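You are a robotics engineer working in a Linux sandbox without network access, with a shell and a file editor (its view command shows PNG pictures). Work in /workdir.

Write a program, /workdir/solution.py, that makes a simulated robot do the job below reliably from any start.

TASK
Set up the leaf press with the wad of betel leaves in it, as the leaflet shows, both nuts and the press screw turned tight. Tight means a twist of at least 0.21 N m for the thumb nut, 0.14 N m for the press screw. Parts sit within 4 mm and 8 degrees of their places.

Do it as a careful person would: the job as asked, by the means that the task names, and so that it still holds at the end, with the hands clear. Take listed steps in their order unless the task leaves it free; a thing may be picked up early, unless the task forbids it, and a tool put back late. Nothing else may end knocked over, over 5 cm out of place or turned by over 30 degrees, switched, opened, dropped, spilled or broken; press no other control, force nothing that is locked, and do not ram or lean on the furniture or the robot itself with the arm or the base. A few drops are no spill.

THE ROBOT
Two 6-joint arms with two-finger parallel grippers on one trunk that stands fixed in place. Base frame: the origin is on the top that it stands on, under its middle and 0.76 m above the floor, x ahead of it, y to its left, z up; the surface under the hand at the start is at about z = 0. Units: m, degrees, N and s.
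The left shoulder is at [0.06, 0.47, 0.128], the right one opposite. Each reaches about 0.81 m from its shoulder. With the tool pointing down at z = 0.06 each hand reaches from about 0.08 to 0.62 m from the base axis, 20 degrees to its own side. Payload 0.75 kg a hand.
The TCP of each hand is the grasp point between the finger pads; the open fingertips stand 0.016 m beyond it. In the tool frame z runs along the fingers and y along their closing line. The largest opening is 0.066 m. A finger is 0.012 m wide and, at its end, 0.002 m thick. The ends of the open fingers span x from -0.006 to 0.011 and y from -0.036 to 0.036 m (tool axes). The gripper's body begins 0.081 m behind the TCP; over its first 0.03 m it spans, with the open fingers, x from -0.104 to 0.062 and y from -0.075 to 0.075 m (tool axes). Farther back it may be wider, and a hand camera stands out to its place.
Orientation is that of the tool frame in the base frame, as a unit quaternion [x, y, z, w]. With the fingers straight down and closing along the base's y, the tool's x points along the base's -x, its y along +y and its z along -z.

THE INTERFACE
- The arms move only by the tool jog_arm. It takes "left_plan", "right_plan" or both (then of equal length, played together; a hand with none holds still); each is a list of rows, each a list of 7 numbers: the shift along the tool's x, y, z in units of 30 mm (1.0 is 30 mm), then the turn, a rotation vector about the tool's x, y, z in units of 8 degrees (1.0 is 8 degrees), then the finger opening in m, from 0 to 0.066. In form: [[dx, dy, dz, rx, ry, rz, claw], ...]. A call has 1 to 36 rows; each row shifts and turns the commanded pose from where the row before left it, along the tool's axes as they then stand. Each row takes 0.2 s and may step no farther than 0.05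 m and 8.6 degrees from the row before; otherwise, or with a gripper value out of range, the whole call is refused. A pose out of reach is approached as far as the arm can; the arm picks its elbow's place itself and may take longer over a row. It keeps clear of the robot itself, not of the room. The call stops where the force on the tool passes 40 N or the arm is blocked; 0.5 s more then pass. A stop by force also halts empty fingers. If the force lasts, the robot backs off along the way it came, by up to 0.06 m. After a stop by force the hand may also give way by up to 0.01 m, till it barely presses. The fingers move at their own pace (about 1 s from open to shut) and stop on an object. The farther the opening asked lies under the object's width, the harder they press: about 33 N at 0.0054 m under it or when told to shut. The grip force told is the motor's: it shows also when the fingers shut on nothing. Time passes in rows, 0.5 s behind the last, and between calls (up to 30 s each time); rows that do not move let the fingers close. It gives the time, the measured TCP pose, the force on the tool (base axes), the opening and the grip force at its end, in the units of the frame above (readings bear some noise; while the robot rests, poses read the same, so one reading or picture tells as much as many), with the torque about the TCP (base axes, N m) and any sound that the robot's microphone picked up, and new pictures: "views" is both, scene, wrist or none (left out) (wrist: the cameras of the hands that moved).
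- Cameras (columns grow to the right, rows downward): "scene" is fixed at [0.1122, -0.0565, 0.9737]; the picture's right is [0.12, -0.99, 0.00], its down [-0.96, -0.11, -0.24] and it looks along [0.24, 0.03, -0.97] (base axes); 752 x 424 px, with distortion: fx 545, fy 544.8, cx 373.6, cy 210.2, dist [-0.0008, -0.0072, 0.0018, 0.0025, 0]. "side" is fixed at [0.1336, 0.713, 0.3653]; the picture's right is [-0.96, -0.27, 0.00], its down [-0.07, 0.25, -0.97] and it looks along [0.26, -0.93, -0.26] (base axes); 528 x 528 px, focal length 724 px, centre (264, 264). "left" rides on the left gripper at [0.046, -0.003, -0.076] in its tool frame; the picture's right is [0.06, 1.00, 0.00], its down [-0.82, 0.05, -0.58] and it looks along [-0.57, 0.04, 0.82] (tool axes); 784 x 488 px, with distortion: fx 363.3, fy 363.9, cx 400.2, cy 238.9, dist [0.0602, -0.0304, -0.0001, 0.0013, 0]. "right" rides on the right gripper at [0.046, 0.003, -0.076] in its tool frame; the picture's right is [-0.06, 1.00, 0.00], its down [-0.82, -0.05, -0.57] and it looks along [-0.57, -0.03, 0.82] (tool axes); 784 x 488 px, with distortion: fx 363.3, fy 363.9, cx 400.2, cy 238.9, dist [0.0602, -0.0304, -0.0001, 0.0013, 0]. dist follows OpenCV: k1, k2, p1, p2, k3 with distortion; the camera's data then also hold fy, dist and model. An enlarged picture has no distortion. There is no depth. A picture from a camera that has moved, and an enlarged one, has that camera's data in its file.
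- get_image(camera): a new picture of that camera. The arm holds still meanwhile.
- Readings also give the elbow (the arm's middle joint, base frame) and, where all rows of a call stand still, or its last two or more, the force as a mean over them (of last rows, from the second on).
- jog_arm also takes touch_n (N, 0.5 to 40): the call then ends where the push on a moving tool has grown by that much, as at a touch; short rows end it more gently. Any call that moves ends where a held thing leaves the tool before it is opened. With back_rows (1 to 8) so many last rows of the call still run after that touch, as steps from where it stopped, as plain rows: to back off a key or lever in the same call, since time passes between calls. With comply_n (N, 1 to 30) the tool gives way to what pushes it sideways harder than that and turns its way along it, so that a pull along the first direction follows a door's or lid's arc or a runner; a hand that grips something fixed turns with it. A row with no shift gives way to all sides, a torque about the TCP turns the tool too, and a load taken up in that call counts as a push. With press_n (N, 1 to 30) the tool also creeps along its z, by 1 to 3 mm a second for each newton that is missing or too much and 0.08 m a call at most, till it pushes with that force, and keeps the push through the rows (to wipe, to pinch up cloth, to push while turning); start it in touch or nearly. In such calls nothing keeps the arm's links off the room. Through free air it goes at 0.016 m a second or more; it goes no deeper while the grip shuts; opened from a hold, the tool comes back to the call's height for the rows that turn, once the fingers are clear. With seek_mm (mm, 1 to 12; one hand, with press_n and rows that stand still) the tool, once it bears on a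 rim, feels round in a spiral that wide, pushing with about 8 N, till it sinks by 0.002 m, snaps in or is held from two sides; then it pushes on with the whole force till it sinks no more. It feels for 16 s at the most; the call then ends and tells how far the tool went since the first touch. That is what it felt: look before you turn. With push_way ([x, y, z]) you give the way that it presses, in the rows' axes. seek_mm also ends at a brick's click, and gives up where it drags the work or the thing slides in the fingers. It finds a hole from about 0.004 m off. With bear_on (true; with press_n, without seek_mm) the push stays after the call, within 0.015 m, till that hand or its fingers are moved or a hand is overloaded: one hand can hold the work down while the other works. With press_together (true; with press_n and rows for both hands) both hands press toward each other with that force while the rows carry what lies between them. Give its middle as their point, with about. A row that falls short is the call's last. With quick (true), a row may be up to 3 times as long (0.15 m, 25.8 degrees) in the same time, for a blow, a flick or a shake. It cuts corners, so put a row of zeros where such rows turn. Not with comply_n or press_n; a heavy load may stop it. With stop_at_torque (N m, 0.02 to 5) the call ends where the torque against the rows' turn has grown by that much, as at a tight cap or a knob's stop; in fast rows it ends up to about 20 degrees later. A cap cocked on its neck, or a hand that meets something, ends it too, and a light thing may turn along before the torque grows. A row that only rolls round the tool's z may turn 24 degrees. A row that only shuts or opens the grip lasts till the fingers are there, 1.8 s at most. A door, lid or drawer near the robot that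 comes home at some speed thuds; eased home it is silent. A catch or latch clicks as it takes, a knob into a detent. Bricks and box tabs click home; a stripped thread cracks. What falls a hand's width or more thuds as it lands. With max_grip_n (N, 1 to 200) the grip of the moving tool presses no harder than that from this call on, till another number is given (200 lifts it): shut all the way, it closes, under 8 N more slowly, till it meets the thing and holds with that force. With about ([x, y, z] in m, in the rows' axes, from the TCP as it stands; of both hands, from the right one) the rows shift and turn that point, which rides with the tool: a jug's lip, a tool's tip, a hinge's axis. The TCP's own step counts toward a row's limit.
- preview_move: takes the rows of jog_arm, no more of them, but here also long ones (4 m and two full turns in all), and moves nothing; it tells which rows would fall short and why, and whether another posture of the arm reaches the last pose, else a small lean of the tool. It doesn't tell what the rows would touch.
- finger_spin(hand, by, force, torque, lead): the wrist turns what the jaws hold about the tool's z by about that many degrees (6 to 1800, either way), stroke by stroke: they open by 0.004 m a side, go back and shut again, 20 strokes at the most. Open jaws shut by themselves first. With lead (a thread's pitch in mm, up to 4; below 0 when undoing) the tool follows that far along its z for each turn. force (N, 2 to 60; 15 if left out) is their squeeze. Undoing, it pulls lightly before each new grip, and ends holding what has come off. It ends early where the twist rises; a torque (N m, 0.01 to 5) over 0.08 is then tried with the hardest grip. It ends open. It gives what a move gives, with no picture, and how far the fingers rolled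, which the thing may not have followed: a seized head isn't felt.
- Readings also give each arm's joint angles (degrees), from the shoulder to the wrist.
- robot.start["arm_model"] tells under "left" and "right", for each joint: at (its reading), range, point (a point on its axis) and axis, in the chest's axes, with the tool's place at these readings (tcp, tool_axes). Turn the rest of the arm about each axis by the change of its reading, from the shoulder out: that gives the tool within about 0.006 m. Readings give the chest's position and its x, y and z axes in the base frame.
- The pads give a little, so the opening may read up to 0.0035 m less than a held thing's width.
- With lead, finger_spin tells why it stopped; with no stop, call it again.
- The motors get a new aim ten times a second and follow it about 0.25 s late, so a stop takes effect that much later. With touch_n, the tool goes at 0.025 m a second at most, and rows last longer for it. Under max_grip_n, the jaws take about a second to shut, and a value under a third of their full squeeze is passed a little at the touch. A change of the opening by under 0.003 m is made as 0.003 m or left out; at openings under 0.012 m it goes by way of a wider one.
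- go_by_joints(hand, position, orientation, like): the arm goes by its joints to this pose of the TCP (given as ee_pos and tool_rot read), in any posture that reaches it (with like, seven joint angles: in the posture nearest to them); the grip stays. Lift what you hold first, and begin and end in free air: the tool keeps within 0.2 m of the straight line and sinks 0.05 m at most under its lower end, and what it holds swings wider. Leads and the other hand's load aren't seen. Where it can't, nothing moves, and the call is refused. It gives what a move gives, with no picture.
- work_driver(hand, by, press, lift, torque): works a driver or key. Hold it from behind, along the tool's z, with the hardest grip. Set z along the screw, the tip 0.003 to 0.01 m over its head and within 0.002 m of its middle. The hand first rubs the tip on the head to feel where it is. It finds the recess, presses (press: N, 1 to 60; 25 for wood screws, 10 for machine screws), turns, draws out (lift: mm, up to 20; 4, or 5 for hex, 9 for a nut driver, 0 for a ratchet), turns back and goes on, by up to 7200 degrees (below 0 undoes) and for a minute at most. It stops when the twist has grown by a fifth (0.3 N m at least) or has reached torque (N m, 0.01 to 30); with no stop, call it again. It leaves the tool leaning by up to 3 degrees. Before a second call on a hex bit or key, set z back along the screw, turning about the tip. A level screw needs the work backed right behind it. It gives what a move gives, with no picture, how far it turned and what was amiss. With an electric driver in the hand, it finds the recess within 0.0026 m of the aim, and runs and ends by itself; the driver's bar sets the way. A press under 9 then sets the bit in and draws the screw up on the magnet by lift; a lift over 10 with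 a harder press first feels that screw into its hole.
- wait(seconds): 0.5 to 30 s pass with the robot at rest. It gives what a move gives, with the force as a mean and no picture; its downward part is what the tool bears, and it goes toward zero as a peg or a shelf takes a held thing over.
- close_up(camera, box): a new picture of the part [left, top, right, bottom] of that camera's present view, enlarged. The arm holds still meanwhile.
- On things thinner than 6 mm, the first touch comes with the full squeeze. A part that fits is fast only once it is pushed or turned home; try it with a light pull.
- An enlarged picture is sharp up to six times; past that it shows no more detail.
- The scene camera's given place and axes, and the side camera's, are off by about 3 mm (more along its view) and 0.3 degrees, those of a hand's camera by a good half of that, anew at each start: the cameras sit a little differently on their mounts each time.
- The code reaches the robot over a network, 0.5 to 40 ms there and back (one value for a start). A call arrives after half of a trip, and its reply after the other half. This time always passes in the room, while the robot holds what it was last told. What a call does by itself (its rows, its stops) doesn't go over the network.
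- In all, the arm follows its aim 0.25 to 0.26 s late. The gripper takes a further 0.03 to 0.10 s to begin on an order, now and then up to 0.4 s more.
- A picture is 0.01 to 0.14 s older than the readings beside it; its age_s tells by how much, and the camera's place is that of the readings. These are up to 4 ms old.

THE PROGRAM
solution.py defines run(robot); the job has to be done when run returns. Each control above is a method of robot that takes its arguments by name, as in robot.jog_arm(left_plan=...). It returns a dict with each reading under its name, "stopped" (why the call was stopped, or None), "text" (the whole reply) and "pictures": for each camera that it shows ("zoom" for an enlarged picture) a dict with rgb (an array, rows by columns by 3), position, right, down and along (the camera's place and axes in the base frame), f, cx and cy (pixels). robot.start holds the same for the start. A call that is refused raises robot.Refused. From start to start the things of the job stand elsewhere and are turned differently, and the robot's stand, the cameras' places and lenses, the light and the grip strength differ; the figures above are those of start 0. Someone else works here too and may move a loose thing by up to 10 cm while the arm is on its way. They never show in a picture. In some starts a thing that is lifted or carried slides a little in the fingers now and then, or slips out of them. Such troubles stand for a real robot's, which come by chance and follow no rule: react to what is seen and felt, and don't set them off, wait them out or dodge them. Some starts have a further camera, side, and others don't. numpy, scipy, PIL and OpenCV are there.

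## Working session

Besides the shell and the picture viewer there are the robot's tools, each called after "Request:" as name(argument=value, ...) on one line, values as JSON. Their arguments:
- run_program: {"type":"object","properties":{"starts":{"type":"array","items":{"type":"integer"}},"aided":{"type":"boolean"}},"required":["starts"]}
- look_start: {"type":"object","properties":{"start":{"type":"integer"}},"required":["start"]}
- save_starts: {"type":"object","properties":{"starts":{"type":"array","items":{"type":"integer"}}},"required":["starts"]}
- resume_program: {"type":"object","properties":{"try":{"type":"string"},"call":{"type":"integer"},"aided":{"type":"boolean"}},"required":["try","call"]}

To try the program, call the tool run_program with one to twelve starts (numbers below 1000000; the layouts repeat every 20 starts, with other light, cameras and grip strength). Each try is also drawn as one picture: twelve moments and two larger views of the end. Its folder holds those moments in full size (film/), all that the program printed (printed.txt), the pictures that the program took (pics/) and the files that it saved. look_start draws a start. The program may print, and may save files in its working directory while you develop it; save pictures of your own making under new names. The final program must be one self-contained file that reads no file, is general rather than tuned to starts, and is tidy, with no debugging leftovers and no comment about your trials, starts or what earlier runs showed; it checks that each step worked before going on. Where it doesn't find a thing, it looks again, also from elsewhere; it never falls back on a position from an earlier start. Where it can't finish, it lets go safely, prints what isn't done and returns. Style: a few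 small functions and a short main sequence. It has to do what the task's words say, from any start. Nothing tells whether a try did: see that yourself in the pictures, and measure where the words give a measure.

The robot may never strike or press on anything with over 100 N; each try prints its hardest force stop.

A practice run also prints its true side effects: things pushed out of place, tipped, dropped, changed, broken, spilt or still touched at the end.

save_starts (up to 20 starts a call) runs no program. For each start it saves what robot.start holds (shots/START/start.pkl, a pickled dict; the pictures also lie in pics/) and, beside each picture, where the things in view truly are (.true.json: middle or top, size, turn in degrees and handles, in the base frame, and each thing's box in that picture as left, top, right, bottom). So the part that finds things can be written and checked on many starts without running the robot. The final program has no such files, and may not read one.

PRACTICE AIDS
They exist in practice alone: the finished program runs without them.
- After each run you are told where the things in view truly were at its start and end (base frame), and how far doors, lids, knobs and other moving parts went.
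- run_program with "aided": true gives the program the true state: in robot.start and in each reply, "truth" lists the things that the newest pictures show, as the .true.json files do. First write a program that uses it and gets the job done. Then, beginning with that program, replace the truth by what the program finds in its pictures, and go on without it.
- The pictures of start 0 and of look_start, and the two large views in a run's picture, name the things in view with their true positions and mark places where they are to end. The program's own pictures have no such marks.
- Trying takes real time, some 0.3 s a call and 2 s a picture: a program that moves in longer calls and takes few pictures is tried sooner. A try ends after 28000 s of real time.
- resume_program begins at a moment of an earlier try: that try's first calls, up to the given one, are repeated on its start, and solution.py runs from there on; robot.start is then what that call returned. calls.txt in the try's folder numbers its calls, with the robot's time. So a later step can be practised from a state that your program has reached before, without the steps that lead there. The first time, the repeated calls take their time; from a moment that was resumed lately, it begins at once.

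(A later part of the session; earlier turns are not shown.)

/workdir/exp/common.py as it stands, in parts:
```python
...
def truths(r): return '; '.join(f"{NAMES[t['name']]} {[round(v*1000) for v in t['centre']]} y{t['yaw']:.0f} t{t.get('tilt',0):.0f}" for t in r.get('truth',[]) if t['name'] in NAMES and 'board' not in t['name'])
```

```bash
cd /workdir && cat src/f_find.py src/f_room.py src/g_arm.py
```

```text
def above(x, low, high):
    return np.clip((x - low) / (high - low), 0, 1)


def colour_share(rgb, white, colour):
    """How well each pixel has the named colour, from 0 to 1."""
    c = np.log((rgb.astype(np.float32) + 8) / white.astype(np.float32))
    red, blue, light = c[..., 0] - c[..., 1], c[..., 2] - c[..., 1], c.mean(axis=-1)
    plain = lambda: above(np.hypot(red, blue), 0.35, 0.18)
    return {
        "blue": lambda: above(blue, 0.08, 0.18) * above(blue - red, 0.25, 0.4),
        "teal": lambda: above(red, -0.15, -0.28) * above(abs(blue), 0.25, 0.15),
        "red": lambda: above(red, 0.15, 0.35) * above(red + 2 * blue, -0.4, -0.1),
        "green": lambda: above(red, -0.05, -0.15) * above(blue, -0.08, -0.2),
        "brass": lambda: np.maximum(above(blue, -0.12, -0.3) * above(abs(red - 0.1), 0.35, 0.22), 0.8 * above(rgb[..., :2].min(axis=-1), 225, 245)),
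        "white": lambda: plain() * above(light, -0.2, 0.3),
        "black": lambda: above(np.hypot(red, blue), 0.45, 0.25) * above(light, -0.3, -1.0),
        "steel": plain,
    }[colour]()


# kind: a circle on the part (radius, usual height over the table), and the part's colours, each between two heights on it
LOOKS = {
    "frame": (0.0325, 0.020, [("red", 0, 0.0135)]),
    "crossbar": (0.010, 0.026, [("red", 0, 0.0111)]),
    "basket": (0.0232, 0.056, [("steel", 0, 1)]),
    "beaker": (0.0282, 0.058, [("steel", 0, 1)]),
    "piston": (0.0204, 0.015, [("white", 0, 1)]),
    "wad": (0.016, 0.024, [("green", 0, 1)]),
    "screw": (0.019, 0.026, [("black", 0.046, 1), ("steel", 0, 0.045)]),
    "nut": (0.0133, 0.020, [("brass", 0, 1)]),
}
AREA = (0.04, -0.47), (560, 900), 0.001


def mosaic(views, z, area=AREA):
    """The pictures laid on the level plane at height z, the sharpest on top; and where they show it."""
    total, weight = 0, 1e-9
    for view in views:
        w = (cv2.erode(view.ortho(view.free, *area, z), disc(1)) == 255) * np.float32(view.K[0, 0] / 500) ** 6
        total, weight = total + view.ortho(view.rgb, *area, z) * w[..., None], weight + w
    return (total / weight[..., None]).astype(np.uint8), weight > 1e-6


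def find_board(kind, views):
    rgb, _ = mosaic(views, 0.008)
    mask = cv2.morphologyEx((colour_share(blur(rgb, 1), views[0].white, kind.split()[0]) > 0.5).astype(np.uint8), cv2.MORPH_OPEN, disc(5))
    outlines = cv2.findContours(cv2.morphologyEx(mask, cv2.MORPH_CLOSE, disc(25)), cv2.RETR_EXTERNAL, cv2.CHAIN_APPROX_SIMPLE)[0]
    if not outlines:
        return None, 0
    corners = cv2.boxPoints(cv2.minAreaRect(max(outlines, key=cv2.contourArea))) * AREA[2] + AREA[0]
    along = max(corners[1] - corners[0], corners[2] - corners[1], key=np.linalg.norm)
    short = max(0, 0.32 - np.linalg.norm(along)) / 2
    tries = [pose(turn_z(np.arctan2(along[1], along[0]) + half), (*(corners.mean(axis=0) + unit(along) * shift), 0))
             for half in (0, np.pi) for shift in (-short, short)]
    return max((fit(SHAPES[kind], T, views, ON_TABLE, (0.004, 0.002, 0.001))[:2] for T in tries), key=lambda t: t[1])


class Level:
    """The pictures on one level plane, to search it for flat figures."""
    V, U = np.mgrid[-60:61, -60:61] * AREA[2]

    def __init__(self, views, z, allowed):
        v, u = np.mgrid[:AREA[1][1], :AREA[1][0]]
        P = np.dstack([u * AREA[2] + AREA[0][0], v * AREA[2] + AREA[0][1], u * 0 + z])
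        rgb, ok = mosaic(views, z)
        use = ok & allowed(P)
        x, y, w, h = cv2.boundingRect(cv2.dilate(use.astype(np.uint8), np.ones((121, 121), np.uint8)) if use.any() else u.astype(np.uint8))
        self.P, self.use, ok, img = (a[y:y + h, x:x + w] for a in (P, use, ok, blur(rgb.astype(np.float32), 1)))
        gx, gy = (cv2.Scharr(img, cv2.CV_32F, *way) / (32 * (blur(img.mean(axis=2), 3)[..., None] + 25)) for way in ((1, 0), (0, 1)))
        xx, yy, xy = ((a * b).sum(axis=2) for a, b in ((gx, gx), (gy, gy), (gx, gy)))
        scale = cv2.erode(ok.astype(np.uint8), disc(4)) / (xx + yy + 0.05 ** 2)
        self.grain, self.colour = ((xx - yy) * scale, 2 * xy * scale), lambda name: colour_share(img, views[0].white, name) * ok

    @staticmethod
    def mean(img, where, factor=1):
        return cv2.filter2D(img.astype(np.float32), -1, (where * factor / where.sum()).astype(np.float32))

    def edge(self, where, normal):
        return self.mean(self.grain[0], where, np.cos(2 * normal)) + self.mean(self.grain[1], where, np.sin(2 * normal))

    def circle(self, radius, colour):
        r, share = np.hypot(self.U, self.V), self.colour(colour)
        score = self.edge(np.exp(-0.5 * ((r - radius) / 0.0015) ** 2), np.arctan2(self.V, self.U))
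        if colour == "red":
            return score + 0.5 * self.mean(share, r < 1.6 * radius + 0.006)
        return score + 0.5 * self.mean(share, r < radius) - 0.2 * self.mean(share, abs(r - radius - 0.008) < 0.004)

    def lying_screw(self, yaw, black, steel):
        along, across = self.U * np.cos(yaw) + self.V * np.sin(yaw), abs(self.V * np.cos(yaw) - self.U * np.sin(yaw))
        knob, shaft = (abs(along) < 0.007) & (across < 0.018), (abs(along + 0.033) < 0.02)
        sides = shaft * np.exp(-0.5 * ((across - 0.0058) / 0.001) ** 2)
        ends = (across < 0.018) * np.exp(-0.5 * ((abs(along) - 0.008) / 0.002) ** 2)
        return (self.edge(sides, yaw + np.pi / 2) + 0.4 * self.edge(ends, yaw) + 0.5 * self.mean(black, knob)
                + self.mean(steel, shaft & (across < 0.005)) * 0.5 - 0.3 * self.mean(steel, shaft & (abs(across - 0.012) < 0.004)))

    def peaks(self, score, count):
        rows, columns = np.nonzero((score == cv2.dilate(score, disc(7))) & self.use)
        best = np.argsort(-score[rows, columns])[:count]
        return list(zip(rows[best], columns[best]))


def guesses(kind, views, allowed, count):
    """For each of the likeliest spots, the poses that the part may have there."""
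    radius, z, ((colour, _, _), *_) = LOOKS[kind]
    tilts = lambda *angles: [np.eye(3)] + [rot(np.radians(a) * turn_z(b)[0]) for a in angles for b in np.arange(6) * np.pi / 3]
    height, turns = {
        "frame": (0.0198, [turn_z(a) for a in np.radians(np.arange(0, 180, 10))]),
        "crossbar": (0.014, [turn_z(a) @ rot([b, 0, 0]) for a in np.radians(np.arange(0, 180, 7.5)) for b in (0, 0.6, -0.6)]),
        "beaker": (0.052, tilts(13)), "basket": (0.049, tilts(17)), "piston": (0.0088, tilts(17)), "wad": (0.0175, tilts(20)),
        "nut": (0.014, tilts(15, 45)), "screw": (0.046, [turn_y(np.pi)]),
    }[kind]
    level = Level(views, z, allowed)
    found = [[pose(R, level.P[at] - R[:, 2] * height) for R in turns] for at in level.peaks(level.circle(radius, colour), count)]
    if kind == "screw":
        yaws, black, steel = np.radians(np.arange(0, 360, 10)), level.colour("black"), level.colour("steel")
        scores = np.array([level.lying_screw(yaw, black, steel) for yaw in yaws])
        for at in level.peaks(scores.max(axis=0), 2 * count):
            R = turn_z(yaws[scores[:, at[0], at[1]].argmax()]) @ turn_y(np.pi / 2)
            found.append([pose(R, level.P[at] - R[:, 2] * 0.054 + shift) for shift in (0, R[:, 2] * 0.005, R[:, 2] * -0.005, -UP * 0.008)])
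    return found


def coloured(kind, T, views, others=()):
    """The share of the part's visible surface that has its colours."""
    shape, total = SHAPES[kind], 1.0
    for colour, low, high in LOOKS[kind][2]:
        P = shape.points[(shape.points[:, 2] >= low) & (shape.points[:, 2] <= high)]
        P, shares = P[np.linspace(0, len(P) - 1, 120).astype(int)], []
        for view in views:
            eye = view.T[:3, 3]
            Q = apply(T, P[~shape.hides(P, apply(inv(T), eye))])
            if len(Q) and view.shows(T[:3, 3], -100):
                seen = sample(view.free, view.project(Q)[None])[0] == 255
                for other, place in others:
                    seen &= ~other.hides(apply(inv(place), Q), apply(inv(place), eye), 0.16)
                shares += list(colour_share(sample(view.rgb, view.project(Q)[None])[0], view.white, colour)[seen])
        total *= np.mean(shares) if shares else 0
    return total


ON_TABLE = [0.01, 0.01, 1e-4, 1e-4, 1e-4, 0.1]
LOOSE = [0.01, 0.01, 0.005, 0.2, 0.2, 0.2]


def best_fit(kind, tries, views, others=()):
    """Of these guesses, the pose that fits the pictures best, and its score."""
    spread = ON_TABLE if kind == "frame" else LOOSE
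    fine = min(0.001, max(0.0003, min(0.8 * np.linalg.norm(view.T[:3, 3] - tries[0][:3, 3]) / view.K[0, 0] for view in views)))
    if len(tries) > 15:
        tries = sorted(tries, key=lambda T: -coloured(kind, T, views[:2]))[:15 if kind != "frame" else 4]
    for widths, count in (((0.003, 0.0015), 5), ((0.0015, 0.0008, fine, fine), 1)):
        results = [fit(SHAPES[kind], T, views, spread, widths, others) for T in tries]
        results = [(T, found * min(1, 0.5 + sight) * (0.35 + 0.65 * coloured(kind, T, views, others))) for T, found, sight in results]
        results.sort(key=lambda result: -result[1])
        tries = [T for T, _ in results[:count]]
    return results[0]
class Room:
    """How high things stand over each spot of the table, to keep the hand clear of them."""
    CORNER, SIZE, STEP = np.array([-0.2, -0.78]), (640, 1040), 0.0015
    MARGINS = (1, 2, 4, 8)

    def __init__(self, things, without=None):
        x, y = self.CORNER[:, None, None] + np.mgrid[:self.SIZE[0], :self.SIZE[1]] * self.STEP
        self.height = np.where((np.hypot(x, y) < 0.05) | ((x < 0) & (abs(y) < 0.05)), 1, 0).astype(np.float32)
        boards = np.vstack([thing.points for name, thing in things.items() if "board" in name])
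        self.height = np.maximum(self.height, np.clip((x - boards[:, 0].max() - 0.015) * 1.5, 0, 0.28)).astype(np.float32)
        self.sides = boards[:, 1].min() - 0.015, boards[:, 1].max() + 0.015
        for thing in things.values():
            if thing is not without and thing.T is not None:
                P = apply(thing.T, thing.shape.skin)
                np.maximum.at(self.height, self.cells(P), P[:, 2].astype(np.float32))
        self.wider = np.stack([cv2.dilate(self.height, disc(r)) for r in self.MARGINS], axis=-1)

    def cells(self, P):
        return tuple(np.clip(((P[:, :2] - self.CORNER) / self.STEP + 0.5).astype(int), 0, np.array(self.SIZE) - 1).T)

    def clearance(self, P, above=0.001):
        """How many of the sideways margins these points keep."""
        return int((self.wider[self.cells(P)] + above < P[:, 2:]).all(axis=0).sum())

    def trespass(self, P):
        """How far the points reach, low down, past the boards' outer edges, where the other dishes stand."""
        y = P[P[:, 2] < 0.055, 1]
        return max(0, self.sides[0] - y.min(), y.max() - self.sides[1]) if len(y) else 0

    def in_sight(self, eye, point):
        P = between(point + unit(eye - point) * 0.012, eye, 0.003)
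        return self.clearance(P) > 1
DOWN = np.diag([-1.0, 1.0, -1.0])
OPEN = 0.066
SAG = np.radians([0, -0.3, 0.1, 0, 0, 0])
FRICTION = np.radians([0.22, 0.6, 0.55, 0.15, 0.25, 0.25])
SLACK = np.radians([0.035, 0.08, 0.1, 0.08, 0.1, 0.2])


class Trouble(Exception):
    pass


class Arm:
    """One arm. Poses are true ones in the cloth's frame; the joints' own errors are learnt from the hand's pictures."""

    def __init__(self, robot, side):
        self.robot, self.side = robot, side
        self.links = Linkage(robot.start, side)
        self.bias, self.doubt = np.zeros(6), np.eye(6) * 0.05 ** 2
        self.claw, self.lead, self.held = OPEN, SAG, None
        self.take(robot.start)
        self.aim, self.seen_at = self.read, self.q
        self.lens = View(robot.start["pictures"][side])
        self.eye = self.calibrate(self.lens)

    def take(self, reply):
        get = lambda key: reply[f"{self.side}_{key}"]
        self.read = pose(Rotation.from_quat(get("tool_rot")).as_matrix(), get("ee_pos"))
        self.q, self.width, self.reply = self.links.solve(self.read), get("grip_width"), reply
        self.force = np.array(get("ft_force"))
        return reply

    @property
    def tool(self):
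        return self.links.forward(self.q + self.bias)

    def calibrate(self, view):
        """The camera's pose on the hand, from the fingers in its picture."""
        view.T = inv(self.read) @ view.told
        fingers = Fingers(self.width)
        tries = [fit(fingers, pose(p=(x, y, 0)), [view], [0.002] * 3 + [0.003] * 3, (0.001, 0.0005, 0.0003, 0.0002), about=np.eye(4))
                 for x in (-0.003, 0, 0.003) for y in (-0.002, 0, 0.002)]
        return inv(max(tries, key=lambda t: t[1])[0]) @ view.T

    def look(self, cloth):
        """A picture of the hand's camera, placed by the cloth in it; the arm learns where it truly is."""
        view = View(self.robot.get_image(camera=self.side)["pictures"][self.side], self.lens.white)
        fingers = Fingers(self.width)
        for piece in fingers.both(Fingers.WEDGE) + fingers.both(Fingers.ROOT):
            view.cover(piece, 3, self.eye)
        self.doubt += np.eye(6) * (0.0005 + 0.012 * np.abs(self.q - self.seen_at).max()) ** 2
        self.seen_at, clear = self.q, view.free.copy()
        if self.held:
            for piece in self.held.shape.pieces:
                view.cover(apply(self.held.in_hand, piece), 8, self.eye)
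        found = cloth.locate(view, self.tool @ self.eye)
        view.free, view.placed = clear, found is not None
        if found:
            J, start = self.links.forward(self.q + self.bias, True), self.bias
            J[:3] += np.cross(J[3:].T, self.tool[:3, :3] @ self.eye[:3, 3]).T
            gain = self.doubt @ J.T @ np.linalg.inv(J @ self.doubt @ J.T + found[1])
            for _ in range(3):
                self.bias = start + gain @ (gap(found[0], self.tool @ self.eye) + J @ (self.bias - start))
            self.doubt -= gain @ J @ self.doubt
        view.T = self.tool @ self.eye
        return view

    def rows_to(self, aim):
        move = gap(aim, self.aim)
        n = 1 + int(max(np.linalg.norm(move[:3]) / 0.048, np.degrees(np.linalg.norm(move[3:])) / 8.4))
        rows = []
        for i in range(n):
            R = rot(move[3:] * i / n) @ self.aim[:3, :3]
            rows.append([*(R.T @ move[:3] / n / 0.03), *(np.degrees(R.T @ move[3:]) / n / 8), self.claw])
        self.aim = aim
        return rows

    def still(self, n):
        return [[0] * 6 + [self.claw]] * n

    def play(self, rows, **options):
        """Runs the rows; False where the robot stopped them."""
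        for i in range(0, len(rows), 36):
            plan = [[float(v) for v in row] for row in rows[i:i + 36]]
            if self.take(self.robot.jog_arm(**{self.side + "_plan": plan}, **options))["stopped"]:
                self.aim, self.lead = self.read, np.zeros(6)
                return False
        return True

    def follow(self, path, rest=1, free=True):
        """Goes through these true joint angles, each joint's aim leading it by what its friction holds back.
        In free air, what is still missing at the end is put down to the aim, so that the next move makes it up."""
        at, rows = self.q, []
        for q in np.asarray(path) - self.bias:
            moves = abs(q - at) > SLACK
            self.lead = np.where(moves, SAG + FRICTION * np.sign(q - at), self.lead)
            at = np.where(moves, q, at)
            rows += self.rows_to(self.links.forward(at + self.lead))
        done = self.play(rows + self.still(rest))
        if done and free:
            self.aim = self.links.forward(self.q + self.lead)
        return done

    def line(self, goal, step=0.012):
        """Joint angles along the straight way to goal."""
        start = self.tool
        move = gap(goal, start)
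        n = 1 + int(max(np.linalg.norm(move[:3]) / step, np.linalg.norm(move[3:]) / (8 * step)))
        path = np.array([self.links.solve(nudge(start, move * i / n)) for i in range(1, n + 1)])
        path[:, 2] = np.maximum(path[:, 2], self.links.LIMITS[0, 2] + self.bias[2])
        return path

    def go(self, goal, within=0.002, tries=3, step=0.012):
        """Goes straight to goal, and corrects till the finger ends are that near to it sideways."""
        for _ in range(tries):
            if not self.follow(self.line(goal, step)):
                raise Trouble(f"the {self.side} arm was stopped")
            miss = gap(goal @ pose(p=(0, 0, 0.02)), self.tool @ pose(p=(0, 0, 0.02)))
            if np.linalg.norm(miss * (1, 1, 0.4, 0.03, 0.03, 0.03)) < within:
                break

    def relax(self):
        """Takes the push off whatever the hand touches."""
        self.lead = SAG
        self.play(self.rows_to(self.links.forward(self.q + self.lead)))

    def fingers(self, opening, force=None):
        self.claw = float(np.clip(opening, 0, OPEN))
        self.play(self.still(4), **({"max_grip_n": force} if force else {}))

    def cloud(self):
        hand = hand_points(max(self.claw, self.width))
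        return np.vstack([hand, apply(self.held.in_hand, self.held.shape.points)]) if self.held else hand

    def strain(self, T):
        """How awkward a pose is for the arm; infinite out of reach."""
        spare = np.degrees(self.links.spare(self.links.solve(T) - self.bias))
        if (spare < (2, 1, 9, 3, 1, 3)).any():
            return np.inf
        return (np.clip(1 - spare / (20, 10, 35, 20, 12, 25), 0, 1) ** 2).sum() * 2 + 1 + T[2, 2]

    def travel(self, goal, room):
        """Goes to goal by the shortest of some ways that keeps well clear of everything."""
        cloud, start, end = self.cloud(), self.q + self.bias, self.links.solve(goal)
        raised = lambda q, a: np.clip(q + np.radians(a) * np.array([0, -1, 0.3, 0, 0.7 * np.cos(q[3]), 0]), *self.links.LIMITS)
        rng = np.random.default_rng(0)
        ways = [[start, raised(start, a), raised(end, b), end] for a in (0, 5, 10, 18, 28) for b in (0, 5, 10, 18, 28)]
        ways += [[start, raised(start, a), raised((start + end) / 2 + rng.normal(0, 0.3, 6), 20), raised(end, a), end] for a in (0, 5, 12) * 20]
        ways.sort(key=lambda way: np.linalg.norm(np.diff(way, axis=0)[:, :3], axis=1).sum())
        for margin, above in ((4, 0.02), (3, 0.008), (2, 0.002), (1, -0.002)):
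            for way in ways:
                path = np.vstack([between(a * PACE, b * PACE, 1)[1:] / PACE for a, b in zip(way, way[1:]) if (a != b).any()] + [end])
                fine = np.vstack([np.linspace(a, b, 4)[1:] for a, b in zip([start, *path], path)])
                clouds = (apply(self.links.forward(q), cloud) for q in fine)
                if all(room.clearance(P, above) >= margin and (margin < 4 or room.trespass(P) == 0) for P in clouds):
                    if not self.follow(path, 2):
                        raise Trouble(f"the {self.side} arm was stopped")
                    return
        raise Trouble(f"the {self.side} arm finds no clear way")


PACE = 1 / np.radians([3.5, 3, 5, 7, 7, 8])


def close_up(robot, camera, view, point, radius):
    middle = view.project(np.asarray(point, float))
    half = view.K[0, 0] * radius / np.linalg.norm(view.T[:3, 3] - point)
    size = np.array(view.rgb.shape[1::-1])
    half = np.minimum(max(half, size[1] / 12) * size / size[1], size / 2)
    if np.any(middle < 0) or np.any(middle > size):
        return None
    middle = np.clip(middle, half, size - half)
    box = [int(v) for v in (*(middle - half), *(middle + half))]
    return View(robot.close_up(camera=camera, box=box)["pictures"]["zoom"], view.white)


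def downward(yaw, p):
    """The tool pointing down; at yaw 0 its camera looks along the base's x."""
    return pose(rot(UP * yaw) @ DOWN, p)
```

```bash
cd /workdir && cat src/h_plan.py exp/common.py exp/phys.py dev.py build.sh mont.py; cat runs/011_start3/log.txt | head -120
```

```text
SPINS = np.radians(np.arange(0, 360, 15))
HALVES = (0, np.pi)
TIPS = 0.0169
# kind: height of the grip on the axis, finger ends past it, width, opening, squeeze, leans of the tool
GRIPS = {
    "beaker": (0.046, 0.008, 0.058, 0.066, 20, (0, 15, -15)),
    "basket": (0.043, 0.006, 0.0486, 0.060, 20, (0, 15, -15)),
    "wad": (0.014, 0.005, 0.033, 0.050, 4, (0, 15, -15)),
    "piston": (0.039, 0.007, 0.016, 0.032, 20, (0, 15, -15, 30, -30)),
    "crossbar": (0.0055, 0.0025, 0.030, 0.042, 30, (0, 15, -15, 25, -25)),
    "nut": (0.009, 0.005, 0.027, 0.039, 20, (0, 20, -20, 35, -35)),
    "screw": (0.054, 0.007, 0.042, 0.054, 30, (0, 45, -45, 60, -60, 75, -75, 90, -90, 120, -120, 135, -135)),
}


def spun(T, angle):
    return T @ pose(turn_z(angle))


def lifted(T, height):
    return pose(T[:3, :3], T[:3, 3] + UP * height)


def backed(T, distance):
    return T @ pose(p=(0, 0, -distance))


class Thing:
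    def __init__(self, kind):
        self.kind, self.shape, self.T, self.in_hand = kind, SHAPES[kind], None, None
        self.spins = HALVES if self.shape.boxes.size else SPINS

    @property
    def points(self):
        return apply(self.T, self.shape.points)

    @property
    def middle(self):
        return apply(self.T, UP * self.shape.points[:, 2].max() / 2)


class Grasp:
    """The tool's pose in a part's frame: it leans about its closing line and, on a bar that lies askew, rolls."""

    def __init__(self, kind, lean=0, roll=0):
        height, depth, self.width, self.opening, self.force, _ = GRIPS[kind]
        self.lean, self.roll = lean, roll
        ahead = 0.0005 if kind in ("nut", "screw") and not lean else 0.003
        R = rot([np.radians(roll), 0, 0]) @ turn_y(np.radians(lean)) @ DOWN
        self.T = pose(R, UP * height) @ pose(p=(-ahead, 0, (0.006 if roll else depth) - TIPS))
        self.hand = hand_points(self.opening)


def grasps(kind):
    rolls = (15, -15, 30, -30) if kind == "crossbar" else ()
    return [Grasp(kind, lean) for lean in GRIPS[kind][5]] + [Grasp(kind, 0, roll) for roll in rolls]


def effort(arm, room, hand, tool, lift):
    """How hard it is to work at this tool pose, and to leave it backward or upward; infinite where it can't be done."""
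    cost = max(arm.strain(tool), arm.strain(lifted(tool, lift)))
    if cost == np.inf or arm.strain(backed(tool, 0.03)) == np.inf:
        return np.inf
    P = apply(tool, hand)
    margin = min(room.clearance(P), room.clearance(P - 0.02 * tool[:3, 2]))
    return cost + (np.inf, 2.5, 0.8, 0.2, 0)[margin] + 25 * room.trespass(P)


def best_pose(arm, room, grasp, places, lift):
    """Of these poses of a part, the one that is easiest for the arm with this grasp, and its effort."""
    costs = [effort(arm, room, grasp.hand, place @ grasp.T, lift) + 0.05 * abs(arm.links.solve(place @ grasp.T) - arm.q).max() for place in places]
    return min(costs), places[int(np.argmin(costs))]


def viewpoint(arm, room, point, distance, unlike=()):
    """A clear tool pose from which the hand's camera sees the point, from another side than the views in unlike."""
    options, cloud = [], arm.cloud()
    for yaw in SPINS:
        for far, lean in ((1, 0), (1, -0.3), (1, 0.3), (1.3, 0), (1.3, 0.35), (1.7, 0), (1.7, 0.35)):
            R = turn_z(yaw) @ turn_y(-lean) @ DOWN
            way = R @ arm.eye[:3, 2]
            T = pose(R, point - way * distance * far - R @ arm.eye[:3, 3])
            same = max([way @ unit(point - view.T[:3, 3]) for view in unlike], default=0)
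            cost = arm.strain(T) + 2 * far + 0.2 * abs(arm.links.solve(T) - arm.q).max() + 15 * max(0, same - 0.85)
            options.append((cost, len(options), T))
    for cost, _, T in sorted(options):
        P = apply(T, cloud)
        if cost < np.inf and room.clearance(P, 0.025) == 4 and not room.trespass(P) and room.in_sight(apply(T, arm.eye[:3, 3]), point):
            return T
    return None
import pickle,time
LOG=open('log.txt','w'); KEEP=[]
np.set_printoptions(suppress=True,precision=1,linewidth=200,floatmode='fixed',sign=' ')
def log(*a): print(*a,file=LOG,flush=True)
def fmt(T): return f"{T[:3,3]*1000} tilt {np.degrees(np.arccos(np.clip(T[2,2],-1,1))):.1f} yaw {np.degrees(np.arctan2(T[1,0],T[0,0])):.1f}"
def fg(d): return f"{d[:3]*1000}{np.degrees(d[3:])}"
def strip(o):
    if isinstance(o,View): return ('view',{k:v for k,v in o.__dict__.items() if k!='slopes'})
    if isinstance(o,(list,tuple)): return [strip(x) for x in o]
    if isinstance(o,dict): return {k:strip(v) for k,v in o.items()}
    return o
def keep(tag,**k): KEEP.append(strip(dict(tag=tag,**k)))
def save(): pickle.dump(KEEP,open('keep.pkl','wb'))
NAMES={'leaf press frame':'frame','juice beaker':'beaker','strainer basket':'basket','betel leaf wad':'wad','piston':'piston','crossbar':'crossbar','thumb nut':'nut','press screw':'screw','strainer board':'blue board','crossbar board':'teal board'}
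def truths(r): return '; '.join(f"{NAMES[t['name']]} {[round(v*1000) for v in t['centre']]} y{t['yaw']:.0f} t{t.get('tilt',0):.0f}" for t in r.get('truth',[]) if t['name'] in NAMES and 'board' not in t['name'])
FREE=[0.01]*3+[0.3]*3
FLAT=[0.01,0.01,1e-4,1e-4,1e-4,0.1]
def park(arm):
    return downward(0,[.25,arm.links.shoulder[1],.27])
class Job:
    def __init__(s,robot):
        s.robot=robot; s.arms=[Arm(robot,'left'),Arm(robot,'right')]
        for a in s.arms: a.follow(between(a.q*PACE,a.links.solve(park(a))*PACE,1)[1:]/PACE)
        r=robot.get_image(camera='scene'); sc=View(r['pictures']['scene'])
        zs=[z for z in (close_up(robot,'scene',sc,np.array([x,y,0]),.135) for x in (.2,.42) for y in (-.22,0,.22)) if z]
        keep('scene',views=[sc]+zs,truth=r['truth'])
        s.cloth=Cloth([sc]+zs); s.things={}
        for k in ('blue board','teal board'):
            th=s.things[k]=Thing(k); th.T,f=find_board(k,zs); log(k,fmt(th.T),round(f,2))
        for name in ('frame','crossbar','basket','beaker','piston','wad','screw','nut','nut2'):
            k=name.rstrip('2'); th=Thing(k)
            def allowed(P):
                ok=np.any([(abs(apply(inv(s.things[b].T),P)[...,:2])<(.19,.082)).all(axis=-1) for b in ('blue board','teal board')],axis=0)|(k=='frame')
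                for c in [o.middle for o in s.things.values() if 'board' not in o.kind]+[apply(s.things['teal board'].T,(.075,0,0))]*(k=='nut'): ok&=np.linalg.norm(P[...,:2]-c[:2],axis=-1)>.02
                return ok
            th.T,f=max((best_fit(k,g,[v for v in zs if v.shows(g[0][:3,3],30)][:1] or [sc]) for g in guesses(k,[sc]+zs,allowed,4)),key=lambda r:r[1])
            s.things[name]=th; log(name,fmt(th.T),round(f,2))
        hide=np.zeros(s.cloth.ok.shape,np.uint8)
        for th in s.things.values():
            for v in [sc]:
                m=View.__new__(View); m.__dict__.update(v.__dict__); m.free=np.full_like(v.free,255)
                for p in th.shape.pieces: m.cover(apply(th.T,p),2)
                hide|=(s.cloth.flat(m,m.free)<255)
        s.cloth.hide(hide>0); s.frame=s.things['frame']; s.busy=None
    def room(s,without=None): return Room(s.things,without)
    def use(s,arm):
        if s.busy not in (None,arm): s.busy.travel(park(s.busy),s.room())
        s.busy=arm
    def others(s,th): return [(o.shape,o.T) for o in s.things.values() if o is not th and o.T is not None and 'board' not in o.kind and np.linalg.norm(o.middle-th.middle)<.15]
    def look(s,arm,tag):
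        b=arm.tool; v=arm.look(s.cloth); log('  look',tag,v.placed,fg(gap(arm.tool,b))); keep(tag,view=v,tool=arm.tool,things={k:t.T for k,t in s.things.items()},width=arm.width); return v
    def inspect(s,arm,th,dist=.17,n=2):
        s.use(arm); views=[]; room=s.room()
        top=th.middle.copy(); top[2]=th.points[:,2].max() if th.kind!='frame' else .07
        for i in range(n):
            T=viewpoint(arm,room,top,dist,views)
            if T is None: continue
            arm.travel(T,room); views.append(s.look(arm,'inspect '+th.kind))
        th.T,f,sight=fit(th.shape,th.T,views,FLAT if th.kind=='frame' else FREE,(.003,.0015,.0008,.0004,.0003),s.others(th))
        log('inspect',th.kind,fmt(th.T),round(f,2),round(sight,2),round(coloured(th.kind,th.T,views,s.others(th)),2)); return views
    def pick(s,arm,th,grasp,T,views):
        room=s.room(th); th.T=T
        arm.claw=grasp.opening
        arm.travel(backed(T@grasp.T,.04),s.room())
        views=views+[s.look(arm,'pre '+th.kind)]
        th.T,f,sight=fit(th.shape,th.T,views,FREE,(.001,.0005,.0003),s.others(th)); log('pre',fmt(th.T),round(f,2))
        arm.go(backed(th.T@grasp.T,.018),.001); arm.go(th.T@grasp.T,.0012,step=.006)
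        log('  at grasp',fg(gap(th.T@grasp.T,arm.tool)))
        at=arm.tool
        arm.fingers(0,grasp.force); log('  shut',arm.width,arm.reply[arm.side+'_finger_force'],fg(gap(arm.tool,at)))
        th.in_hand=inv(at)@th.T; arm.held=th; th.T=None
        arm.go(lifted(arm.tool,.04),.01); log('  lifted',arm.width)
    def in_hand(s,arm,v):
        th=arm.held; T0=arm.tool@th.in_hand
        T,f,sight=fit(th.shape,T0,[v],[.002]*3+[.06]*3,(.0015,.0008,.0004,.0002))
        new=inv(arm.tool)@T; log('  in hand',fg(gap(new,th.in_hand)),round(f,2),round(sight,2)); th.in_hand=new
    def put(s,arm,goal,rim,grasp,release=True):
        th=arm.held
        def tool():
            T=goal.copy(); return T@inv(th.in_hand)
        arm.travel(lifted(tool(),rim+.015),s.room())
        for i in range(2):
            v=s.look(arm,'hover '+th.kind); s.in_hand(arm,v)
            T,f,sight=fit(s.frame.shape,s.frame.T,[v],FLAT,(.001,.0005,.0003),s.others(s.frame)+[(th.shape,arm.tool@th.in_hand)]); log('  frame here',fg(gap(T,s.frame.T)),round(f,2),round(sight,2))
            arm.go(lifted(tool(),rim+(.008 if i==0 else .004)),.0007,5,.005); log('  hover miss',fg(gap(lifted(tool(),rim+(.008 if i==0 else .004)),arm.tool)))
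        seat=tool(); h=rim+.004
        while h>-.004:
            h-=.004 if h>rim-.008 else .01
            h=max(h,-.004)
            arm.follow(arm.line(lifted(seat,h),.004),0,free=False) if False else s.step(arm,seat,h)
            log('  sink',round(h*1000),fg(gap(arm.tool,seat)),arm.force)
        s.look(arm,'seated '+th.kind)
        if release: s.release(arm,goal,grasp)
    def step(s,arm,seat,h):
        if not hasattr(s,'seat') or s.seat is not seat: s.seat=seat; s.lead=gap(arm.aim,arm.tool)[2]
        miss=gap(seat,arm.tool); now=gap(arm.aim,arm.tool)[2]
        dz=miss[2]+h+s.lead-now
        arm.play(arm.rows_to(nudge(arm.aim,np.array([*(miss[:2]*.6),dz,0,0,0]))))
    def release(s,arm,goal,grasp):
        th=arm.held
        arm.relax(); log('  relaxed',fg(gap(arm.tool@th.in_hand,goal)))
        arm.fingers(min(grasp.opening,grasp.width+.009)); arm.held=None; th.T=goal
        arm.go(backed(arm.tool,.03),.01)
        v=s.look(arm,'put '+th.kind)
        T,f,sight=fit(th.shape,goal,[v],[.003,.003,.005,.1,.1,.1],(.002,.001,.0005,.0003),s.others(th)); log('after',fg(gap(T,goal)),round(f,2),round(sight,2))
        log('TRUTH',truths(s.robot.get_image(camera=arm.side)))
    def plan(s,th,goal,rim,arms,leans=None):
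        room=s.room(th); best=(np.inf,)
        for arm in arms:
            for g in grasps(th.kind):
                if g.roll or (leans is not None and g.lean not in leans): continue
                c2,G=best_pose(arm,room,g,[spun(goal,a) for a in th.spins],rim+.015)
                if c2==np.inf: continue
                c1,T=best_pose(arm,room,g,[spun(th.T,a) for a in th.spins],.04)
                if c1+c2<best[0]: best=(c1+c2,arm,g,T,G)
        log('plan',th.kind,best[0],best[1].side,best[2].lean,fmt(best[3]),fmt(best[4])); return best[1:]
    def move(s,arm,name,goal,rim,leans=None,release=True):
        th=s.things[name]; views=s.inspect(arm,th)
        arm,g,T,G=s.plan(th,goal,rim,[arm],leans)
        s.pick(arm,th,g,T,views); s.put(arm,G,rim,g,release); return g,G
def run(robot):
    try:
        s=Job(robot); L,R=s.arms
        s.inspect(L,s.frame,.24)
        at=lambda z,x=0: s.frame.T@pose(p=(x,0,z))
        s.move(L,'beaker',at(.014),.006)
        s.move(L,'basket',at(.036),.030)
        s.move(L,'wad',at(.078),.007)
        s.things['wad'].T=at(.038)
        s.move(L,'piston',at(.056),.029)
        s.move(R,'crossbar',at(.118),.025)
        x=.062*np.sign(-s.frame.T[1,0])
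        name=max(('nut','nut2'),key=lambda n:s.things[n].T[2,3])
        g,G=s.move(R,name,at(.141,x),.002,(0,),False)
        for i in range(4):
            r=R.take(robot.finger_spin(hand='right',by=1500,force=20,torque=.3,lead=1.5)); log(r['text'][:1200]); log('nut at',fg(gap(R.tool@s.things[name].in_hand,G)))
            r=robot.get_image(camera='right'); log(truths(r))
    finally: save()
import sys,pickle,json,glob,time,os
for f in sorted(glob.glob('/workdir/src/[a-y]_*.py')): exec(compile(open(f).read(),f,'exec'))
from mont import mont
np.set_printoptions(suppress=True,precision=2,linewidth=200,floatmode='fixed',sign=' ')
def draw(v,items,z=2,crop=False,txt=None):
    im=cv2.resize(v.rgb[:,:,::-1],None,fx=z,fy=z,interpolation=cv2.INTER_CUBIC)
    for sh,T in items:
        P,_=sh.edges(apply(inv(T),v.T[:3,3]),max(.0012,5/z*np.linalg.norm(T[:3,3]-v.T[:3,3])/v.K[0,0]))
        uv=(v.project(apply(T,P))+.5)*z-.5
        for p in np.round(uv).astype(int):
            if 0<=p[0]<im.shape[1]-1 and 0<=p[1]<im.shape[0]-1: im[p[1]:p[1]+2,p[0]:p[0]+2]=(255,0,255)
    if crop:
        c=(uv.min(0)+uv.max(0))/2; h=int((uv.max(0)-uv.min(0)).max()*.58)+4
        im=cv2.getRectSubPix(im,(2*h,2*h),(float(int(c[0])+.5),float(int(c[1])+.5)))
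        im=cv2.resize(im,(crop,crop),interpolation=cv2.INTER_AREA)
    if txt: cv2.putText(im,txt,(3,14),0,.45,(0,255,255),1)
    return im
def Rz(a): return rot([0,0,np.radians(a)])
def load(path):
    def un(o):
        if isinstance(o,(tuple,list)) and len(o)==2 and isinstance(o[0],str) and o[0]=='view':
            v=View.__new__(View); v.__dict__.update(o[1]); return v
        if isinstance(o,(list,tuple)): return [un(x) for x in o]
        if isinstance(o,dict): return {k:un(v) for k,v in o.items()}
        return o
    return un(pickle.load(open(path,'rb')))
#!/bin/bash
# usage: build.sh main.py  -> solution.py
cd /workdir; for f in src/[a-y]_*.py "$@"; do cat $f; echo; echo; done > solution.py; python3 -m py_compile solution.py
import cv2,numpy as np,sys
def mont(files,cols,out='v/a.png',w=None,label=False):
    ims=[cv2.imread(f) if isinstance(f,str) else f for f in files]
    if w: ims=[cv2.resize(i,(w,int(i.shape[0]*w/i.shape[1])),interpolation=cv2.INTER_AREA) for i in ims]
    H=max(i.shape[0] for i in ims);W=max(i.shape[1] for i in ims)
    rows=(len(ims)+cols-1)//cols
    M=np.zeros((rows*H,cols*W,3),np.uint8)
    for k,i in enumerate(ims):
        i=i.copy()
        if label and isinstance(files[k],str): cv2.putText(i,files[k].split('/')[-1][:-4],(4,14),0,.5,(0,255,255),1)
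        M[k//cols*H:k//cols*H+i.shape[0],k%cols*W:k%cols*W+i.shape[1]]=i
    cv2.imwrite(out,M)
if __name__=='__main__':
    mont(sys.argv[3:],int(sys.argv[1]),w=int(sys.argv[2]) or None,label=True)
blue board [311.7 193.8  -0.0] tilt 0.0 yaw 1.3 0.74
teal board [ 303.4 -190.6   -0.0] tilt 0.0 yaw 0.2 0.58
frame [298.7  -6.8   0.2] tilt 0.0 yaw 92.7 0.58
crossbar [ 233.0 -220.4   14.7] tilt 1.6 yaw -0.1 0.67
basket [ 286.4  193.6    8.6] tilt 0.4 yaw -0.0 0.74
beaker [ 155.5  156.0    5.8] tilt 11.8 yaw -0.7 0.53
piston [ 418.7  166.1    3.4] tilt 0.1 yaw 0.0 0.62
wad [ 370.0  224.2    9.7] tilt 26.1 yaw -2.3 0.44
screw [ 331.9 -123.0   26.2] tilt 89.9 yaw -75.4 0.3
nut [ 260.1 -131.2    4.8] tilt 18.5 yaw 0.8 0.83
nut2 [ 435.5 -186.9    5.2] tilt 2.3 yaw -0.0 0.75
  look inspect frame True [ 5.2  6.5 -1.5][ 4.6  0.7 -1.2]
  look inspect frame True [-0.4  6.3 -5.1][-0.2  0.2 -0.1]
inspect frame [298.9  -7.0   0.3] tilt 0.0 yaw 92.7 0.48 1.0 0.83
  look inspect beaker True [ 2.6  1.5 -1.8][ 0.2 -0.3  0.1]
  look inspect beaker True [-1.2 -0.2  2.4][ 0.3 -0.1 -0.0]
inspect beaker [ 166.5  156.0    7.3] tilt 0.7 yaw -0.8 0.48 1.0 0.91
plan beaker 0.061056167776037826 left 0 [ 166.5  156.0    7.3] tilt 0.7 yaw -30.8 [298.9  -7.0  14.3] tilt 0.0 yaw -57.3
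  look pre beaker True [-0.1 -0.0 -0.2][-0.2  0.1 -0.1]
pre [ 166.5  155.7    7.2] tilt 0.2 yaw -30.8 0.49
  at grasp [ 0.3  0.1 -0.6][-0.1 -0.1 -0.1]
  shut 0.057 21.9 [ 0.2 -0.2  0.2][-0.3  0.1 -0.1]
  lifted 0.057
  look hover beaker True [-2.1 -5.9  4.2][-0.0 -0.1  0.1]
  in hand [-0.1 -0.1  0.4][-0.1  0.1 -0.0] 0.43 0.88
  frame here [-0.1  0.6 -0.1][-0.0 -0.0  0.1] 0.52 0.37
  hover miss [-0.0  2.3 -4.4][ 0.7  0.3 -0.0]
  look hover beaker True [-0.4  0.4  0.0][ 0.1  0.0 -0.1]
  in hand [-0.3  0.0 -0.2][-0.0 -1.1  0.0] 0.43 0.88
  frame here [-0.1  0.3 -0.0][-0.0 -0.0  0.1] 0.47 0.42
  hover miss [ 0.1 -2.2 -2.6][-0.5  0.1 -0.4]
  sink 6 [ 0.2  1.1  6.8][ 0.7 -0.0  0.4] [-2.6  5.7  0.1]
  sink 2 [ 0.9 -0.4  4.5][ 0.3 -0.1  0.4] [-0.4  1.1  1.6]
  sink -2 [ 0.8 -1.0  1.8][ 0.2 -0.3  0.5] [ 0.5 -1.5  2.5]
  sink -4 [ 1.0 -1.1  1.3][ 0.2 -0.3  0.5] [ 0.3 -1.9  8.3]
  look seated beaker True [ 0.1  0.2  0.4][-0.0  0.0  0.0]
  relaxed [ 0.8 -0.8  1.8][ 0.2 -0.1  0.6]
  look put beaker True [ 0.2 -0.8 -0.7][-0.0 -0.1 -0.1]
after [-1.2  0.6  1.4][ 1.8  2.4 -0.0] 0.45 1.0
TRUTH frame [301, -4, 72] y-87 t0; beaker [302, -5, 42] y-40 t0; basket [290, 196, 33] y-89 t0; wad [381, 227, 17] y-175 t0; piston [421, 168, 30] y-72 t0; crossbar [235, -216, 25] y0 t0; nut [263, -126, 8] y175 t11; nut [437, -183, 15] y-162 t0; screw [351, -145, 29] y126 t90
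  look inspect basket True [-4.0  4.4 -5.1][ 0.2 -0.2  0.1]
  look inspect basket True [-1.4  1.0 -4.1][-0.2 -0.1  0.0]
inspect basket [ 287.0  193.1    8.1] tilt 0.5 yaw -0.0 0.6 1.0 0.89
plan basket 0.09432513517217876 left 0 [ 287.0  193.1    8.1] tilt 0.5 yaw -90.0 [298.9  -7.0  36.3] tilt 0.0 yaw -132.3
  look pre basket True [ 0.9 -0.3  4.2][ 0.2 -0.1 -0.0]
pre [ 286.7  193.0    8.1] tilt 0.4 yaw -90.0 0.62
  at grasp [ 0.2 -0.5 -0.3][ 0.1  0.1  0.0]
  shut 0.0483 22.2 [-0.9 -0.3 -0.5][-0.0  0.2 -0.2]
  lifted 0.0483
  look hover basket True [ 2.5 -2.7  3.5][-0.1  0.1 -0.0]
  in hand [-0.1 -0.2  0.3][ 0.1  0.6 -0.0] 0.57 0.86
  frame here [-0.3  0.3 -0.1][ 0.0 -0.0  0.0] 0.63 0.34
  hover miss [-0.2 -1.0  3.1][-0.3  0.0  0.1]
  look hover basket True [-0.0  1.1 -0.4][ 0.1  0.0  0.0]
  in hand [-0.4  0.4  0.1][-0.6 -0.5  0.0] 0.53 0.85
  frame here [-0.1  0.0 -0.0][ 0.0 -0.0 -0.1] 0.6 0.36
  hover miss [-1.0  0.1 -0.9][-0.1  0.3 -0.1]
  sink 30 [  1.3   0.1  28.9][ 0.1 -0.4  0.1] [  6.2 -13.2   1.7]
  sink 26 [  1.0   0.3  23.1][ 0.2 -0.3  0.1] [  6.4 -12.4   0.7]
  sink 22 [  0.9   0.4  20.1][ 0.2 -0.3  0.2] [  5.2 -12.9   1.0]
  sink 18 [  0.7   0.4  15.7][ 0.0 -0.3  0.3] [  6.9 -12.1   0.7]
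  sink 8 [ 1.0  0.0  8.1][-0.1 -0.4  0.1] [  5.0 -10.9   0.2]
  sink -2 [ 0.7  0.4  1.6][-0.4 -0.7  0.2] [  6.2 -11.0   4.0]
  sink -4 [ 0.7  0.2  1.6][-0.4 -0.7  0.2] [ 4.6 -8.4  5.8]
  look seated basket True [-0.3  0.8  0.3][ 0.0  0.0 -0.0]
  relaxed [ 0.5  0.7  2.0][-0.4 -0.6  0.2]
  look put basket True [ 0.1 -0.5 -0.5][-0.1 -0.0  0.0]
after [-0.3  0.2  1.9][-0.6  0.2 -0.0] 0.59 1.0
TRUTH frame [301, -4, 72] y-87 t0; beaker [302, -4, 42] y-39 t0; basket [301, -4, 63] y-131 t0; wad [381, 227, 17] y-175 t0; piston [421, 168, 30] y-72 t0; crossbar [235, -216, 25] y0 t0; nut [263, -126, 8] y175 t11; nut [437, -183, 15] y-162 t0; screw [351, -145, 29] y126 t90
  look inspect wad True [-7.5 -1.3 -2.5][ 0.1 -0.3  0.1]
  look inspect wad True [-0.9 -0.1 -1.4][ 0.0 -0.2  0.2]
inspect wad [ 374.7  225.1    7.9] tilt 19.5 yaw -3.0 0.29 1.0 0.65
plan wad 0.1589059778360192 left 0 [ 374.7  225.1    7.9] tilt 19.5 yaw -65.9 [298.9  -7.0  78.3] tilt 0.0 yaw -132.3
  look pre wad True [ 3.5  0.4  4.0][-0.1  0.2  0.1]
pre [ 374.6  225.3    7.8] tilt 17.3 yaw -65.2 0.34
  at grasp [-0.7  0.9 -0.6][ 0.3  0.1  0.2]
  shut 0.0335 2.4 [-2.7 -0.1  0.7][ 0.4  0.4 -0.2]
  lifted 0.0335
  look hover wad True [ 5.4  0.6 -0.8][ 0.2  0.3 -0.3]
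  in hand [-1.1  0.8  2.8][-0.0 -0.1  0.0] 0.31 0.84
  frame here [-0.1  0.1 -0.1][ 0.0  0.0  0.0] 0.61 0.34
  hover miss [-0.4 -0.2  2.0][-0.0  0.1 -0.2]
  look hover wad True [-0.0  0.4 -0.3][ 0.0 -0.0  0.1]
  in hand [-3.0 -0.1  0.9][-1.3 -1.9  0.0] 0.35 0.87
  frame here [-0.0  0.0 -0.1][ 0.0 -0.0  0.0] 0.66 0.29
  hover miss [ 2.2 -1.4 -0.4][-0.5 -0.6 -0.1]
  sink 7 [-1.7  0.7 10.1][ 0.3  0.5 -0.1] [ 3.2 -8.8  2.3]
  sink 3 [-0.4 -0.4 10.0][-0.1  0.3 -0.0] [ 2.3 -6.6  2.9]
  sink -1 [-0.2  0.2  5.6][-0.0  0.4 -0.1] [ 2.8 -9.0  2.1]
  sink -4 [ 0.2 -0.4  3.8][-0.1  0.4 -0.2] [ 3.4 -6.4  2.2]
  look seated wad True [-0.1 -0.2  0.1][-0.0 -0.0 -0.1]
  relaxed [ 0.9 -2.2  1.5][-0.5  0.0 -0.3]
  look put wad True [ 0.1 -0.6  0.2][-0.0 -0.0  0.0]
after [-0.2 -0.2  1.4][ 0.3 -1.1 -0.0] 0.21 1.0
TRUTH frame [301, -4, 72] y-87 t0; beaker [302, -4, 42] y-39 t0; basket [301, -4, 63] y-131 t0; wad [304, 1, 59] y143 t81; piston [421, 168, 30] y-72 t0; crossbar [235, -216, 25] y0 t0; nut [263, -126, 8] y175 t11; nut [437, -183, 15] y-162 t0; screw [351, -145, 29] y126 t90
  look inspect piston True [-7.0 -1.0 -2.3][ 0.1 -0.2  0.0]
  look inspect piston True [-1.4  1.4 -1.9][ 0.2 -0.2  0.3]
inspect piston [ 418.3  166.1    7.9] tilt 0.4 yaw 0.0 0.64 1.0 0.61
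plan piston 0.07353015770433857 left 0 [ 418.3  166.1    7.9] tilt 0.4 yaw -120.0 [298.9  -7.0  56.3] tilt 0.0 yaw -162.3
  look pre piston True [ 1.4  0.0  2.2][-0.2  0.2 -0.2]
pre [ 418.2  166.2    8.1] tilt 0.2 yaw -120.0 0.59
  at grasp [ 0.5  0.3 -3.2][-0.3 -0.2  0.2]
  shut 0.0146 21.9 [ 0.3 -0.4  0.2][ 0.0 -0.0  0.0]
```

View /workdir/start0/pics/000_scene.png

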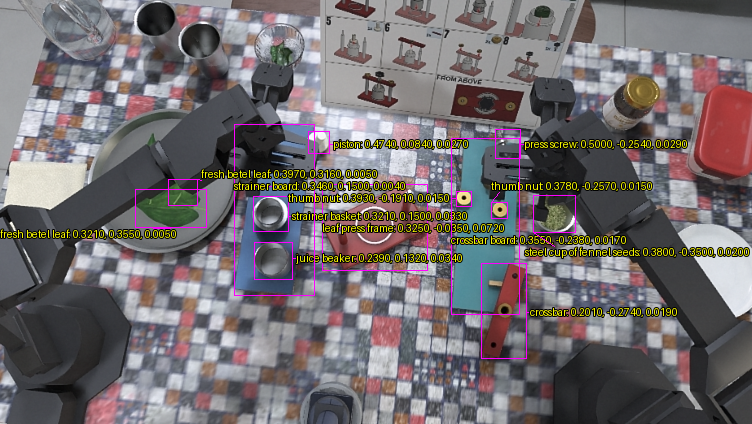

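View /workdir/start0/pics/000_side.png

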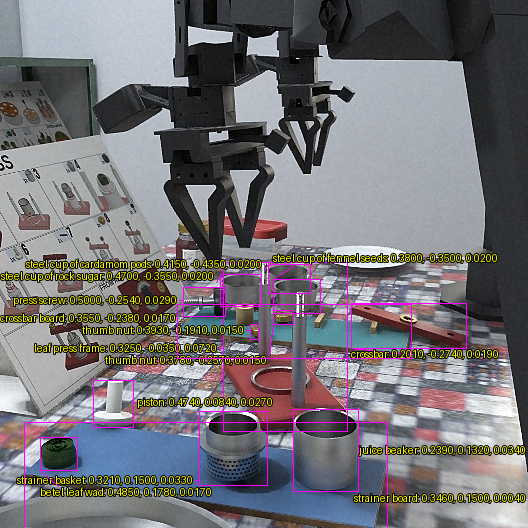

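```bash
cd /workdir && ls runs/011_start3 runs/011_start3/pics | head -80; tail -8 runs/011_start3/calls.txt | cut -c1-600; cat runs/011_start3/printed.txt | tail -20
```

```text
runs/011_start3:
calls.txt
film
film.png
keep.pkl
log.txt
pics
printed.txt
solution.py

runs/011_start3/pics:
000_left.json
000_left.png
000_right.json
000_right.png
000_scene.json
000_scene.png
000_side.json
000_side.png
004_scene.json
004_scene.png
005_zoom.json
005_zoom.png
006_zoom.json
006_zoom.png
007_zoom.json
007_zoom.png
008_zoom.json
008_zoom.png
009_zoom.json
009_zoom.png
010_zoom.json
010_zoom.png
013_left.json
013_left.png
015_left.json
015_left.png
018_left.json
018_left.png
020_left.json
020_left.png
023_left.json
023_left.png
032_left.json
032_left.png
039_left.json
039_left.png
050_left.json
050_left.png
055_left.json
055_left.png
056_left.json
056_left.png
059_left.json
059_left.png
061_left.json
061_left.png
064_left.json
064_left.png
074_left.json
074_left.png
081_left.json
081_left.png
095_left.json
095_left.png
100_left.json
100_left.png
101_left.json
101_left.png
103_left.json
103_left.png
106_left.json
106_left.png
108_left.json
108_left.png
120_left.json
120_left.png
127_left.json
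127_left.png
138_left.json
127 182.6 s jog_arm
128 182.6 s get_image
129 184.4 s jog_arm
130 185.7 s jog_arm
131 186.8 s jog_arm
132 187.7 s jog_arm
133 189.5 s jog_arm
134 191.4 s jog_arm
Traceback (most recent call last):
  File "solution.py", line 1048, in run
    s.move(L,'piston',at(.056),.029)
    ~~~~~~^^^^^^^^^^^^^^^^^^^^^^^^^^
  File "solution.py", line 1038, in move
    s.pick(arm,th,g,T,views); s.put(arm,G,rim,g,release); return g,G
    ~~~~~~^^^^^^^^^^^^^^^^^^
  File "solution.py", line 990, in pick
    arm.go(lifted(arm.tool,.04),.01); log('  lifted',arm.width)
    ~~~~~~^^^^^^^^^^^^^^^^^^^^^^^^^^
  File "solution.py", line 760, in go
    raise Trouble(f"the {self.side} arm was stopped")
<run_path>.Trouble: the left arm was stopped
```

```bash
cd /workdir && cat > exp/t1.py <<'EOF'
def run(robot):
    print(robot.start['text'][:900])
    print(truths(robot.start))
    for i in range(3):
        r=robot.jog_arm(left_plan=[[0,0,-.35,0,0,0,0]],views='wrist')
        print(r['text'][:330].replace('\n',' | ')); print(r['stopped'], r['left_grip_width']); print(truths(r))
    r=robot.wait(seconds=3); r=robot.get_image(camera='left'); print(truths(r))
EOF
./build.sh exp/common.py exp/t1.py
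```

```text
(no output)
```

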